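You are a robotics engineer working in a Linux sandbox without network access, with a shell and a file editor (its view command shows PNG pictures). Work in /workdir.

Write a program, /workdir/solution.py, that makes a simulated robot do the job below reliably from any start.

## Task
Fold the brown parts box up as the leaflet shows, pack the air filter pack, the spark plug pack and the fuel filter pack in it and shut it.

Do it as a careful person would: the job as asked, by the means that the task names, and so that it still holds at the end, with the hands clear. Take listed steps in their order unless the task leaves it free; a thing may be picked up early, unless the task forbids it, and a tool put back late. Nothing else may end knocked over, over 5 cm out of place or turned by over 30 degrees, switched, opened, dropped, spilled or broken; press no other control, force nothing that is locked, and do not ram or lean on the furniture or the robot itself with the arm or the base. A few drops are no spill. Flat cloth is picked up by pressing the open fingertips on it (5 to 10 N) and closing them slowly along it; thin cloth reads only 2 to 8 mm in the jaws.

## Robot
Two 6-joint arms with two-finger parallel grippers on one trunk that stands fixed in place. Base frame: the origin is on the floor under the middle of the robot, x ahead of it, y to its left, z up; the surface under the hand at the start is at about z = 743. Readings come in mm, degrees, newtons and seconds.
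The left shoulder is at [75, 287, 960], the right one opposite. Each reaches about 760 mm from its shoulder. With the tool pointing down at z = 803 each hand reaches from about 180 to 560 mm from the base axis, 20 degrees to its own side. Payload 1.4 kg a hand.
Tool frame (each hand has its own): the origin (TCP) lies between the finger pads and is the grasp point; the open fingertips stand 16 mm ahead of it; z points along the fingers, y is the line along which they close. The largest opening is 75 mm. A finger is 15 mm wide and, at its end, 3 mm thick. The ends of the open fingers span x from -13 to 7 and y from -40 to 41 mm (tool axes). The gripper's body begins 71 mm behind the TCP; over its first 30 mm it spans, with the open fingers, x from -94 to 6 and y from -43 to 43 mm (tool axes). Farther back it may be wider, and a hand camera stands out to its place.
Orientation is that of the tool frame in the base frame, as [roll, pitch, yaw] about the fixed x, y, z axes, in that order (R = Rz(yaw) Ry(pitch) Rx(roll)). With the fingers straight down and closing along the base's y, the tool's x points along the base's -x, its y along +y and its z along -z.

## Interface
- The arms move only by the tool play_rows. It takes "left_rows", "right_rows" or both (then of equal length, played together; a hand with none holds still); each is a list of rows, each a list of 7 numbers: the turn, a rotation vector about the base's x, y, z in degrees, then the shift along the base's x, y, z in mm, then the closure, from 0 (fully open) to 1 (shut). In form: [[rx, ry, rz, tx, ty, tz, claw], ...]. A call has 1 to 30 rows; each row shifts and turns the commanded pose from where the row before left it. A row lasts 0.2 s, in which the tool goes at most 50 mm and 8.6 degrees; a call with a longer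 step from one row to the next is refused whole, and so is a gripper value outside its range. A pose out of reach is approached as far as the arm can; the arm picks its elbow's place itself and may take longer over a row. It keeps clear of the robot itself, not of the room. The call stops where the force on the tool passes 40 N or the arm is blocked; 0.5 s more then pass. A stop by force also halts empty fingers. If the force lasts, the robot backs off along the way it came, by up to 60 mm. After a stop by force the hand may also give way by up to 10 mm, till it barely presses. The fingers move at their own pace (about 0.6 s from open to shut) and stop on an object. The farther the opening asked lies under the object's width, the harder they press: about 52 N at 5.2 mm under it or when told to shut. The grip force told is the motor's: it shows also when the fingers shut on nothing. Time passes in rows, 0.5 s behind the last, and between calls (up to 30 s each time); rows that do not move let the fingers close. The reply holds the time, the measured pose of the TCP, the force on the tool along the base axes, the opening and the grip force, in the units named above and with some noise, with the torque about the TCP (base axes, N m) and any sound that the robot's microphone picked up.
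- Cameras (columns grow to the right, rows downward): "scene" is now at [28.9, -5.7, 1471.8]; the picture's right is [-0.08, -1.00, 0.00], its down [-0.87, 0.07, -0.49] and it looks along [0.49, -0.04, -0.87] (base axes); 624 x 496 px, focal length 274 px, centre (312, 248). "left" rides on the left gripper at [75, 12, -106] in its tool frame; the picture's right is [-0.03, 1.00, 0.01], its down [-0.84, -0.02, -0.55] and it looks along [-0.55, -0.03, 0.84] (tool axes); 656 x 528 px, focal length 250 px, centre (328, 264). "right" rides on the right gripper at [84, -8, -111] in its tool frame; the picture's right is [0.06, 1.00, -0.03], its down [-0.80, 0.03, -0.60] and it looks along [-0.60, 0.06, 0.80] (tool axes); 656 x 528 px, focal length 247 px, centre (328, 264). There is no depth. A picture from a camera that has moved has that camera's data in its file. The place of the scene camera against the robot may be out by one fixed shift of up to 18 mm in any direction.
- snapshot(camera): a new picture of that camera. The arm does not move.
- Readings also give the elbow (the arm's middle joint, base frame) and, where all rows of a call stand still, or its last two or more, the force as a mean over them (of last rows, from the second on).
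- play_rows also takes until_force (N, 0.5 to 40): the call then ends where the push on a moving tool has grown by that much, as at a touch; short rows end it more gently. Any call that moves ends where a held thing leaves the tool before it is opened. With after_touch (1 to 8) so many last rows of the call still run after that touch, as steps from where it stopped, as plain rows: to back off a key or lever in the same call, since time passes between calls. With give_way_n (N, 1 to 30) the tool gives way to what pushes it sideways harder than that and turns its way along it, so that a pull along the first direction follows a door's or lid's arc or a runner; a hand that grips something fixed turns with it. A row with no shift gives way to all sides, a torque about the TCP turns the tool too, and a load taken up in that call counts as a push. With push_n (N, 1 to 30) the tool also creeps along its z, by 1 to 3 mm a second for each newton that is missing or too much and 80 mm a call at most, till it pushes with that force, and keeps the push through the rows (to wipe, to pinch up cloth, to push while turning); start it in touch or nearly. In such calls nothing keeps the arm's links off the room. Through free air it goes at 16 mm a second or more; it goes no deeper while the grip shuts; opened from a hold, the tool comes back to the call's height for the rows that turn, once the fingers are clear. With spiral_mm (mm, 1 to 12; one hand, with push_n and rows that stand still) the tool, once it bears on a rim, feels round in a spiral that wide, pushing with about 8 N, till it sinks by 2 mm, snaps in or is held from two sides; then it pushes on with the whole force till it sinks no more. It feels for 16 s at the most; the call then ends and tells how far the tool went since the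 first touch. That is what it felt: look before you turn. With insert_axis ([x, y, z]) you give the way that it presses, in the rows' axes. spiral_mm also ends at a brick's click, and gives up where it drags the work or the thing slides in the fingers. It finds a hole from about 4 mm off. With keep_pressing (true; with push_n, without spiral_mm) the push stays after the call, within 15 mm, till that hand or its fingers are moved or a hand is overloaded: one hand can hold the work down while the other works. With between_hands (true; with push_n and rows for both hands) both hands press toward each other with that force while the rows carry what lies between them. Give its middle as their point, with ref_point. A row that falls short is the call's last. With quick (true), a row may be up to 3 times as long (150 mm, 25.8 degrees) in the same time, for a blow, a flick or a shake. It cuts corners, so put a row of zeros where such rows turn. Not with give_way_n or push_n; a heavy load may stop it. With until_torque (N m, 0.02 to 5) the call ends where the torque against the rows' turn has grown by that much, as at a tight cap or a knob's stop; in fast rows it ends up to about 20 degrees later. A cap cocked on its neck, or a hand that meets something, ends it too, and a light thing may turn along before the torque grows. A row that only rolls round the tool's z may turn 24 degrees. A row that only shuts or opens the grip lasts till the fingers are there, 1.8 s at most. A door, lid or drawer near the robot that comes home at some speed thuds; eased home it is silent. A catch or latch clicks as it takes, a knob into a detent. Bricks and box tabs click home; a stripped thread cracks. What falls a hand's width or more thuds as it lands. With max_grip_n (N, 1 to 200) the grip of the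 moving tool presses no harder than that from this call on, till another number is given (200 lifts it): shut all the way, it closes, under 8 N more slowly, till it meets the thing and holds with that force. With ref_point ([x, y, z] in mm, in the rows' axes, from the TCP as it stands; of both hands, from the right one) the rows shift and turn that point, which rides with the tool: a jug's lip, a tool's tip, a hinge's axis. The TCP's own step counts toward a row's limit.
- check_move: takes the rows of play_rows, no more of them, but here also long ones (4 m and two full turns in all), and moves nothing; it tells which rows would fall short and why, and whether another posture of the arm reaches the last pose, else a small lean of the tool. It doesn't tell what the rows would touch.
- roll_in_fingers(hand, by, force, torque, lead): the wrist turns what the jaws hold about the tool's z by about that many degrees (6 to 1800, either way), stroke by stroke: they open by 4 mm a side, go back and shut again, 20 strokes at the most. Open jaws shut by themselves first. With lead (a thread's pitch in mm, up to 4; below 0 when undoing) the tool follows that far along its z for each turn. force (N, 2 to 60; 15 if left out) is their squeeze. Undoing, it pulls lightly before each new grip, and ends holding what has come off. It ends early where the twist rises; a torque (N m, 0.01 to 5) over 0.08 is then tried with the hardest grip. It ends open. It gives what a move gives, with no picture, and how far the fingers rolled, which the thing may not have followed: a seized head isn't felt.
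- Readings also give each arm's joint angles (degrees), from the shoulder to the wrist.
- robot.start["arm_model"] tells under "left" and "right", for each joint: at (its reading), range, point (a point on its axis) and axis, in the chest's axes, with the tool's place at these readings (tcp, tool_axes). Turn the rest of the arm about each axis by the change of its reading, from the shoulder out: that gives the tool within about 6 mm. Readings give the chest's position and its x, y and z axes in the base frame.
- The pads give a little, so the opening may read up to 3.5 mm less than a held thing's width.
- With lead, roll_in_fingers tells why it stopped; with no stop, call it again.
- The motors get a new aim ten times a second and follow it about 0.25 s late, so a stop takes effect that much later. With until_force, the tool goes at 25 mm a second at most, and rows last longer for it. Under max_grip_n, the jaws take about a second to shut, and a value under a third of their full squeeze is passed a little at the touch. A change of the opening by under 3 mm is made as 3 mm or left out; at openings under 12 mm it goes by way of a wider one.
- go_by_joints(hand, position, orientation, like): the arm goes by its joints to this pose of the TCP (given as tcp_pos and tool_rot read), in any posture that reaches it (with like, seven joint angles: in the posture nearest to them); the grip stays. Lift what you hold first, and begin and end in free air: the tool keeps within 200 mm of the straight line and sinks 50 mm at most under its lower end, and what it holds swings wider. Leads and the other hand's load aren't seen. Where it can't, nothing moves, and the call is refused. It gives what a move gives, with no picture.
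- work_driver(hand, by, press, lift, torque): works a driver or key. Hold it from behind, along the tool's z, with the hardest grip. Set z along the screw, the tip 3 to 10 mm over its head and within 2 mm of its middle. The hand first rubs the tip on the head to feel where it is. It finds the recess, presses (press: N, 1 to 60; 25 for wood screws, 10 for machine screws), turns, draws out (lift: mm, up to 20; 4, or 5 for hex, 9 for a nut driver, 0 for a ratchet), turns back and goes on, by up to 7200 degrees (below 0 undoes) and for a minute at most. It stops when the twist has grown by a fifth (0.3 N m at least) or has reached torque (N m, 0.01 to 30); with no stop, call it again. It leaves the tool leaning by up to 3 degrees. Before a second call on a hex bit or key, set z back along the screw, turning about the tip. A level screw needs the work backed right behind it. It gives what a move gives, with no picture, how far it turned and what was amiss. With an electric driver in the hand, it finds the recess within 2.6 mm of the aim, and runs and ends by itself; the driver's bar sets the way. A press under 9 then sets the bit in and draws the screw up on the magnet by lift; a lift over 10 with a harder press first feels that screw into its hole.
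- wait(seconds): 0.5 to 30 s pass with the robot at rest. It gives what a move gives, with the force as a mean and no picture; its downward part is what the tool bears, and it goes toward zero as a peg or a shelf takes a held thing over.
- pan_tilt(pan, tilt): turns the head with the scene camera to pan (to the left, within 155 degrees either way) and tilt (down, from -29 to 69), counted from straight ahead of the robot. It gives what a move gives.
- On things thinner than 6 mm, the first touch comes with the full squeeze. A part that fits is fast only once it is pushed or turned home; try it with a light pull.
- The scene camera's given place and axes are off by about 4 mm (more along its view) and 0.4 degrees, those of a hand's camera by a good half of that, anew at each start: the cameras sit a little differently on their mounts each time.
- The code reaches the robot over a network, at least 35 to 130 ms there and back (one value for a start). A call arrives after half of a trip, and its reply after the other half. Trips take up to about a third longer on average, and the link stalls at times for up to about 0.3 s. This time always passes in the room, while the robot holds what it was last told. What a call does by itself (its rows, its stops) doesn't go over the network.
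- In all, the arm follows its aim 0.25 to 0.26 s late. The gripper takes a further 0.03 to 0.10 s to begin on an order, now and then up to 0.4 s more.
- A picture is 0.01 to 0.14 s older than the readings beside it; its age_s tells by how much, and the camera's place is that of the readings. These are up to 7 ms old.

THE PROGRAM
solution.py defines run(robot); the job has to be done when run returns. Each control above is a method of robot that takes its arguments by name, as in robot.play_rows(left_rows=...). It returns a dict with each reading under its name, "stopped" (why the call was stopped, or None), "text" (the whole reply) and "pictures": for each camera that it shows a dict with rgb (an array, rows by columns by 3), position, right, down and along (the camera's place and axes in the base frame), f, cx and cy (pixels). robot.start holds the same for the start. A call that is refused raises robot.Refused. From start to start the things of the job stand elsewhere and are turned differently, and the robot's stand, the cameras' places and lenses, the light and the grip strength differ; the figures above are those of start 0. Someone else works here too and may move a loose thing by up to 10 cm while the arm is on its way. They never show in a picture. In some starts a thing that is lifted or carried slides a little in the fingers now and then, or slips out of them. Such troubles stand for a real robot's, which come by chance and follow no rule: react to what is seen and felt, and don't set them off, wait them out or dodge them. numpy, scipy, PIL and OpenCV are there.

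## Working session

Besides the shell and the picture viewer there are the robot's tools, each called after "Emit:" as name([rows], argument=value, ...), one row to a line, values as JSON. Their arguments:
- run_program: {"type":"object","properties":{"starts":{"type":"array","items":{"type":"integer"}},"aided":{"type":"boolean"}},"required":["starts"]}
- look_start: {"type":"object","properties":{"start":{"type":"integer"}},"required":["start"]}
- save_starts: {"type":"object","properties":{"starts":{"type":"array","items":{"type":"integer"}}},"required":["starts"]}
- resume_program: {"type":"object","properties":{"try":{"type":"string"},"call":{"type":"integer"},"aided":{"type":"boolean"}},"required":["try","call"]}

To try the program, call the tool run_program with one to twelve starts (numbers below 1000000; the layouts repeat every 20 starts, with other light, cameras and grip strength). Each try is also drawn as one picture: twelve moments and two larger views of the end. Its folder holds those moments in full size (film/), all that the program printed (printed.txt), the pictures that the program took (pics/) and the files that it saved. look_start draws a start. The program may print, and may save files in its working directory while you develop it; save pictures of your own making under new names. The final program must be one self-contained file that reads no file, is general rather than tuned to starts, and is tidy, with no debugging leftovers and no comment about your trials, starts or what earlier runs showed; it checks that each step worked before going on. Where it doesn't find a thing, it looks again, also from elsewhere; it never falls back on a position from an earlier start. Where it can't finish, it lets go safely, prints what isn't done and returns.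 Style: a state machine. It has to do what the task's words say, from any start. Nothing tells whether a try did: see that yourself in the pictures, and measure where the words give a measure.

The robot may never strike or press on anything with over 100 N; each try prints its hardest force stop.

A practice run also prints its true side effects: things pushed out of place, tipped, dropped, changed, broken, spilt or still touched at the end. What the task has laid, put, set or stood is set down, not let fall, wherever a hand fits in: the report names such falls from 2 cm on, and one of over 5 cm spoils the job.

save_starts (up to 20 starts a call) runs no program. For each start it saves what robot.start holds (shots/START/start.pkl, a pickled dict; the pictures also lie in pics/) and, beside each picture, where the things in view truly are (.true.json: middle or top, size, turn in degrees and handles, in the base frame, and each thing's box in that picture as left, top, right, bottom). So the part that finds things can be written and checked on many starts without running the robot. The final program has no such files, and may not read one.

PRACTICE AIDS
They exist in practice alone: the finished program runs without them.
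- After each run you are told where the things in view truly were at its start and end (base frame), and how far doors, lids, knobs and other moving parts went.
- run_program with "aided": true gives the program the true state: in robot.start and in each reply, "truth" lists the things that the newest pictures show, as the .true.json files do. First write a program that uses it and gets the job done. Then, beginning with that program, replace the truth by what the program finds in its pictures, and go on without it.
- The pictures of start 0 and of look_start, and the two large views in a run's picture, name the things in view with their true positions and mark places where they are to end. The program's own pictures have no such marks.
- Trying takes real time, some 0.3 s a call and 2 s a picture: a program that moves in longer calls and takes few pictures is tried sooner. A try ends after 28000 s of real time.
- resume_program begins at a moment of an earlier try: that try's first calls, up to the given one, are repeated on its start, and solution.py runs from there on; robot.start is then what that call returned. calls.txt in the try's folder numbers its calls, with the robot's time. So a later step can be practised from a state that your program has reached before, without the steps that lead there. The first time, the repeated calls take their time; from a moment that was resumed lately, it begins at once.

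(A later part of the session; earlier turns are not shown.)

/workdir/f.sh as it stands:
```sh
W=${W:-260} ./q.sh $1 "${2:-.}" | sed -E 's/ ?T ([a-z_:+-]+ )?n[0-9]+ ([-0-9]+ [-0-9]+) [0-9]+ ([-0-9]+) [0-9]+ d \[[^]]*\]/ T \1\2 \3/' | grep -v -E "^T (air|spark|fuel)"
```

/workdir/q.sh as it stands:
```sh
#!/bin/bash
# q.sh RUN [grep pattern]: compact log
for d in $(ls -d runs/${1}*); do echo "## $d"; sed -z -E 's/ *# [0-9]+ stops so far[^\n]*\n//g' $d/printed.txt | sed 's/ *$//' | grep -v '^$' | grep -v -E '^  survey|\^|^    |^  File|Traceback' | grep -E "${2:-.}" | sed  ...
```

```bash
cd /workdir && ./f.sh 079_start58 | grep -n -E "fuel|pick|==|Trouble" | cut -c1-120 | sed -n '1,60p' | grep -v "seek" ; ./f.sh 079_start58 | sed -n '/==  *sides/,/== *ears/p' | cut -c1-120 | head -30; ./f.sh 079_start49 | sed -n '/==  *front/,/== *wings/p' | grep -v "^ rim" | cut -c1-150
```

```text
2:== survey call 0 t 0.0
11:== clear call 23 t 29.4
13: pick right (180, 0, 0)
21:== clear call 45 t 57.6
23: pick left (180, 0, 0)
31:== clear call 67 t 85.0
32: sight fuel [291.9 -295.7] [3 1.9] [63.9 31.9 24.3] 0.9
33: pick right (0, 0, 0)
36: sight fuel [290.2 -343.9] [22.3 0.4] [64.1 31.8 24.3] 0.9
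41:== clear call 89 t 115.7
43:== place call 90 t 115.7
52:== place call 109 t 146.1
61:== place call 129 t 179.5
70:== place call 147 t 209.6
77:== sides call 181 t 261.6
81:!! Trouble sides 190 the box is not where it was pry sight_panel sight_box
85:== sides call 197 t 285.2
106:== ears call 302 t 437.9
121:== ears call 357 t 501.6
147:== ears call 452 t 625.5
149:== front call 453 t 625.5
180:== lock call 524 t 706.7
189:== pack call 534 t 718.3
192: pick right (180, 10, 0)
198: pick left (180, 0, 0)
203: sight fuel [285.7 -346.4] [6 1.8] [64.9 31.7 24.4] 0.6
204: pick right (0, -20, 0)
207: sight fuel [290.1 -360.9] [22.1 20 ] [65.1 31.7 24.4] 0.6
209:!! Trouble pack 600 the fuel lies out of reach box_pack move_pack pick
213:== pack call 603 t 816.9
215: sight fuel [290 -361.3] [5.6 1.4] [64.3 31.8 24.4] 0.9
216: pick right (180, -10, 0)
219: sight fuel [290.7 -361 ] [22.3 10 ] [64.2 31.8 24.4] 0.9
221:!! Trouble pack 626 the fuel lies out of reach box_pack move_pack pick
225:== pack call 629 t 849.4
227: sight fuel [290.6 -361.1] [5.6 3 ] [64.2 31.8 24.4] 0.8
228: pick right (180, -10, 0)
231: sight fuel [289.8 -360.9] [22.3 10 ] [64.1 31.8 24.4] 0.9
233:!! Trouble pack 652 the fuel lies out of reach box_pack move_pack pick
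== sides call 181 t 261.6
 locate left 0.58 [2.5 -0.7] {}
 pry 0 63.7 43.9 locate left 0.34 [3.6 1.8] {'side+': 12}
 locate left 0.33 [5.3 2.4] {'side+': 3}
!! Trouble sides 190 the box is not where it was pry sight_panel sight_box
 T clear 374 93 179 side+=7
 blank [389 93 748 177.8] 0.7891389
 locate scene 0.79 [-3.3 1 ] {}
== sides call 197 t 285.2
 locate left 0.47 [3.4 -2.2] {}
 locate left 0.35 [4.9 1.1] {}
 pry 0 62.7 48.8 locate left 0.67 [-4.5 0.8] {'side+': 5}
 saw 5 T 369 91 179 side+=14
 pry 0 59.7 47.5 locate left 0.72 [-3.5 2.3] {'side+': 22}
 saw 22 T 366 90 179 side+=22
 locate left 0.74 [-3.4 1 ] {}
 pry 0 66.0 46.9 locate left 0.82 [2.4 0 ] {'side-': 19}
 saw 19 T 371 89 179 side-=16
 hold right [-4.7 8.3 -7.8] [-3 -5.9 29.6]
 locate left 0.86 [3 0.3] {'side+': 21}
 17/2/-7 29/2/-7 38/2/-3 46/2/0 53/3/2 66/4/1 79/4/1 90/4/1 97/4/1 115/5/0 136/4/2 139/3/-3 141/5/-3 143/6/-3 145/8/-3 1
 T 371 90 179 bear+=-28 side+=147 fear+=-28
 T fold_side:side+ 371 91 179 bear+=-11 side+=69 fear+=-11
 hold left [4 -1.8 -2.1] [-2.2 -0.3 27.2]
 locate right 0.83 [-3.1 0.1] {'side-': 17}
 17/2/-3 28/2/-0 33/2/0 39/3/0 45/4/0 60/5/-1 82/5/-0 93/4/-0 104/4/0 119/4/1 133/4/1 139/4/1 141/5/1 143/6/1 144/7/2 14
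 T 373 90 180 bear-=-19 side-=143 fear-=-19
 T fold_side:side- 373 90 180 bear-=-6 side-=69 fear-=-6
 T end 373 90 180
== ears call 302 t 437.9
== front call 382 t 548.4
 hold left [-2.3 5.3 -8 ] [0.1 1.4 25.2]
 locate right 0.78 [-2.7 -5.4] {'inner': 12}
 22/1/-6 31/0/-1 37/0/2 42/1/2 47/1/0 53/2/2
 pinch 2.2 [2.6 -149.1 19.2] T 406 -87 1 rim=18 inner=35
 carried 2.2 [90.2 82.9] T 407 -87 1 front=84 rim=2 inner=5 fear+=88
 slid 56.1 [48.9 52.3] T 407 -87 1 front=40 inner=11 fear+=85
 pinch 2.2 [48.8 51.6] T 407 -87 1 front=45 rim=4 inner=6
 T crease_rim 407 -87 1 front=32 rim=47
 roll -150 [1.2 -149.4 76.5] T 407 -87 1
 roll -115 [0.5 -115.9 75.9] T 407 -87 1 front=39 inner=13
 roll -90 [0.9 -88.8 80.3] T 407 -87 1 front=54 rim=53 inner=15
 roll -68 [1.3 -65.6 83.2] T 407 -87 1 front=63 rim=58
 roll -49 [2.6 -49.6 88.3] T 407 -87 1 front=82 rim=48 fear+=88
 roll (70, 90) [3.2 -55.4 64.7] T 407 -87 1 fear-=92 front=88 fear+=92
 roll (115, 130, 145) [3 -61.2 52.3] T 407 -87 1 fear-=98 front=91 rim=60 inner=28 fear+=98
!! Trouble front 438 the front wall is not rolled up between the fingers roll_front
 T clear 406 -87 1 fear-=87 front=51 rim=48 inner=16 fear+=85
 blank [404 -84 743.3 0.6] 0.7152393
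 locate scene 0.81 [-1.6 1.5] {}
 judge scene {'front': 45, 'rim': 90, 'inner': 90}
== front call 449 t 629.0
 hold left [-2.2 6.1 -7.9] [-1 0.1 24.1]
 roll -150 [2.6 -152.1 75.6] T 406 -87 1
 roll -115 [1.1 -114.4 75.9] T 406 -87 1
 roll -90 [0.8 -87.9 80.3] T 406 -87 1 front=63
 roll -68 [0.7 -64.8 83.2] T 406 -87 1 front=72 rim=52
 roll -49 [1.1 -48.9 82.9] T 406 -87 1 fear-=94 front=90 rim=46 fear+=94
 roll (70, 90) [-1.7 -61 44.8] T 406 -87 1 side-=85 fear-=98 rim=64 inner=24 fear+=98
 roll (115, 130, 145) [-1.9 -70.5 25.9] T 406 -87 1 side-=90 fear-=92 side+=90 rim=98 inner=41 fear+=92
 pinch 21.3 [-1.2 -74.4 19.8] T 406 -87 1 fear-=90 inner=63 fear+=90
 pinch 18.3 [-1.6 -74.5 20.1] T 406 -87 1 rim=87 inner=76
 pinch 11.7 [-1.3 -78.5 20.7] T 406 -87 1 rim=71 inner=104
 latch 0 8.4 [-1.9 -80.9 17.7] 0
 latch -6 9.0 [-2 -80.2 17.7] 0
 # 478 heard: click, click
 latch -12 11.2 [-2.1 -80.1 17.6] 2
 T latch_front 406 -87 1 rim=79 inner=100
 T end 405 -87 1
== lock call 486 t 680.1
 locate right 0.97 [-1 -2.1] {}
 locate right 0.97 [-0.1 -0.1] {}
 judge right {'front': 90}
 press [-6.1 -73.3 48.4]
 T press_down:right 405 -87 1 rim=90 inner=89
 locate right 0.98 [-0.1 -0.1] {}
 judge right {'front': 90}
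 T end 405 -87 1
== pack call 496 t 692.3
 seek air [399.1 -388.5] [96.3 57 22 ] 0.8 6
 sight air [394.4 -391.9] [5.8 0.5] [95.9 57 22 ] 0.3
 pick right (180, 0, 0)
 width 59.0 56.97071572060278
 # 509 heard: thud
 # 509 stopped in row 7 (right hand): the held thing left the tool; 
!! Trouble pack 509 the right hand was stopped on its way: stopped in row 7 (right hand): the held thing left the tool;  box_pack move_pack fly
 T clear 405 -87 1
 blank [416 -84 743.3 3 ] 0.57138973
 locate scene 0.71 [-2.2 2 ] {}
== pack call 523 t 730.8
 seek air [412.7 -287.7] [95.6 57.1 22 ] 0.9 7
 sight air [410.7 -289.1] [2.5 0.3] [96 57.2 22 ] 0.3
 pick right (180, 0, 0)
 width 0.0 57.215666978964705
!! Trouble pack 535 the air is not between the fingers box_pack move_pack pick
 T clear 405 -87 1
 blank [395 -87 743.3 0.1] 0.5978553
 locate scene 0.71 [-0.2 0.3] {}
== pack call 542 t 759.6
 seek air [347.1 -256.6] [95.5 56.9 22 ] 0.9 8
 sight air [345.6 -257.4] [1.7 0.1] [96.4 57 22 ] 0.2
 pick right (180, 0, 0)
 width 59.0 57.04994022859678
 lack 0.5 59.0
 sight air [397.6 -82.1] [21 0.1] [97 57.7 22 ] 0.6
 seek spark [571 480.5] [84.8 25.9 23.9] 1.6 4
 sight spark [562.6 479.9] [8.4 3.1] [81 25.4 23.6] 1.2
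 pick left (180, 20, 0)
 width 24.2 25.416410307997396
 lack 6.8 24.2
 sight spark [343.4 -86.7] [23.2 20 ] [84.1 25.7 23.8] 0.7
 seek fuel [400 -462.1] [66.1 31.8 24.4] 2.2 8
 sight fuel [395.9 -465.9] [5.6 1.7] [66 32 24.5] 0.3
 pick right (0, 0, 0)
 width 33.4 32.0019701772619
 lack 2.0 33.4
 sight fuel [454.1 -77.8] [24 0.3] [66.9 32.3 24.6] 0.4
 T end 405 -87 1
== wings call 604 t 854.6
```

```bash
cd /workdir && wc -l src/*.py && cat build.py
```

```text
   240 src/arm.py
    84 src/dev.py
    16 src/exp.py
    44 src/exp1.py
    10 src/exp2.py
   106 src/find.py
   351 src/fold.py
   465 src/job.py
    69 src/job0.py
   465 src/job1.py
   102 src/kin.py
   227 src/main.py
    53 src/model.py
   190 src/pack.py
   418 src/view.py
   364 src/work.py
     8 src/x.py
  3212 total
import sys,glob,base64,os,re
# build.py final | [stop=STATE] [from=RUN:TAG[:CALL]] [as=STATE] [extra=mod]
o=dict(a.split('=') if '=' in a else (a,1) for a in sys.argv[1:])
mods=['kin','model','arm','view','find','work','fold','pack','main']
rd=lambda m:open(f'/workdir/src/{m}.py').read()
src=''.join(map(rd,mods))
if 'final' in o:
    src=re.sub(r'(?m)^ *note(\.truth)?\(.*\n','',src)
else:
    res='None'
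    if 'from' in o:
        r,tag,*c=o['from'].split(':')
        f=sorted(glob.glob(f'/workdir/runs/{r}*/state_{tag}_{c[0] if c else "*"}.pkl'),key=lambda f:int(f[:-4].split('_')[-1]))[0]; n=int(f[:-4].split('_')[-1])
        res=repr((n,base64.b64encode(open(f,'rb').read()).decode(),o.get('as',tag))); print('resume',os.path.basename(os.path.dirname(f)),n)
    src+=rd('dev')+(rd(o['extra']) if 'extra' in o else '')+f'\nRESUME={res}\nSTOP={o.get("stop")!r}\nMAXF={o.get("maxf",3)}\n'
open('/workdir/solution.py','w').write(src)
```

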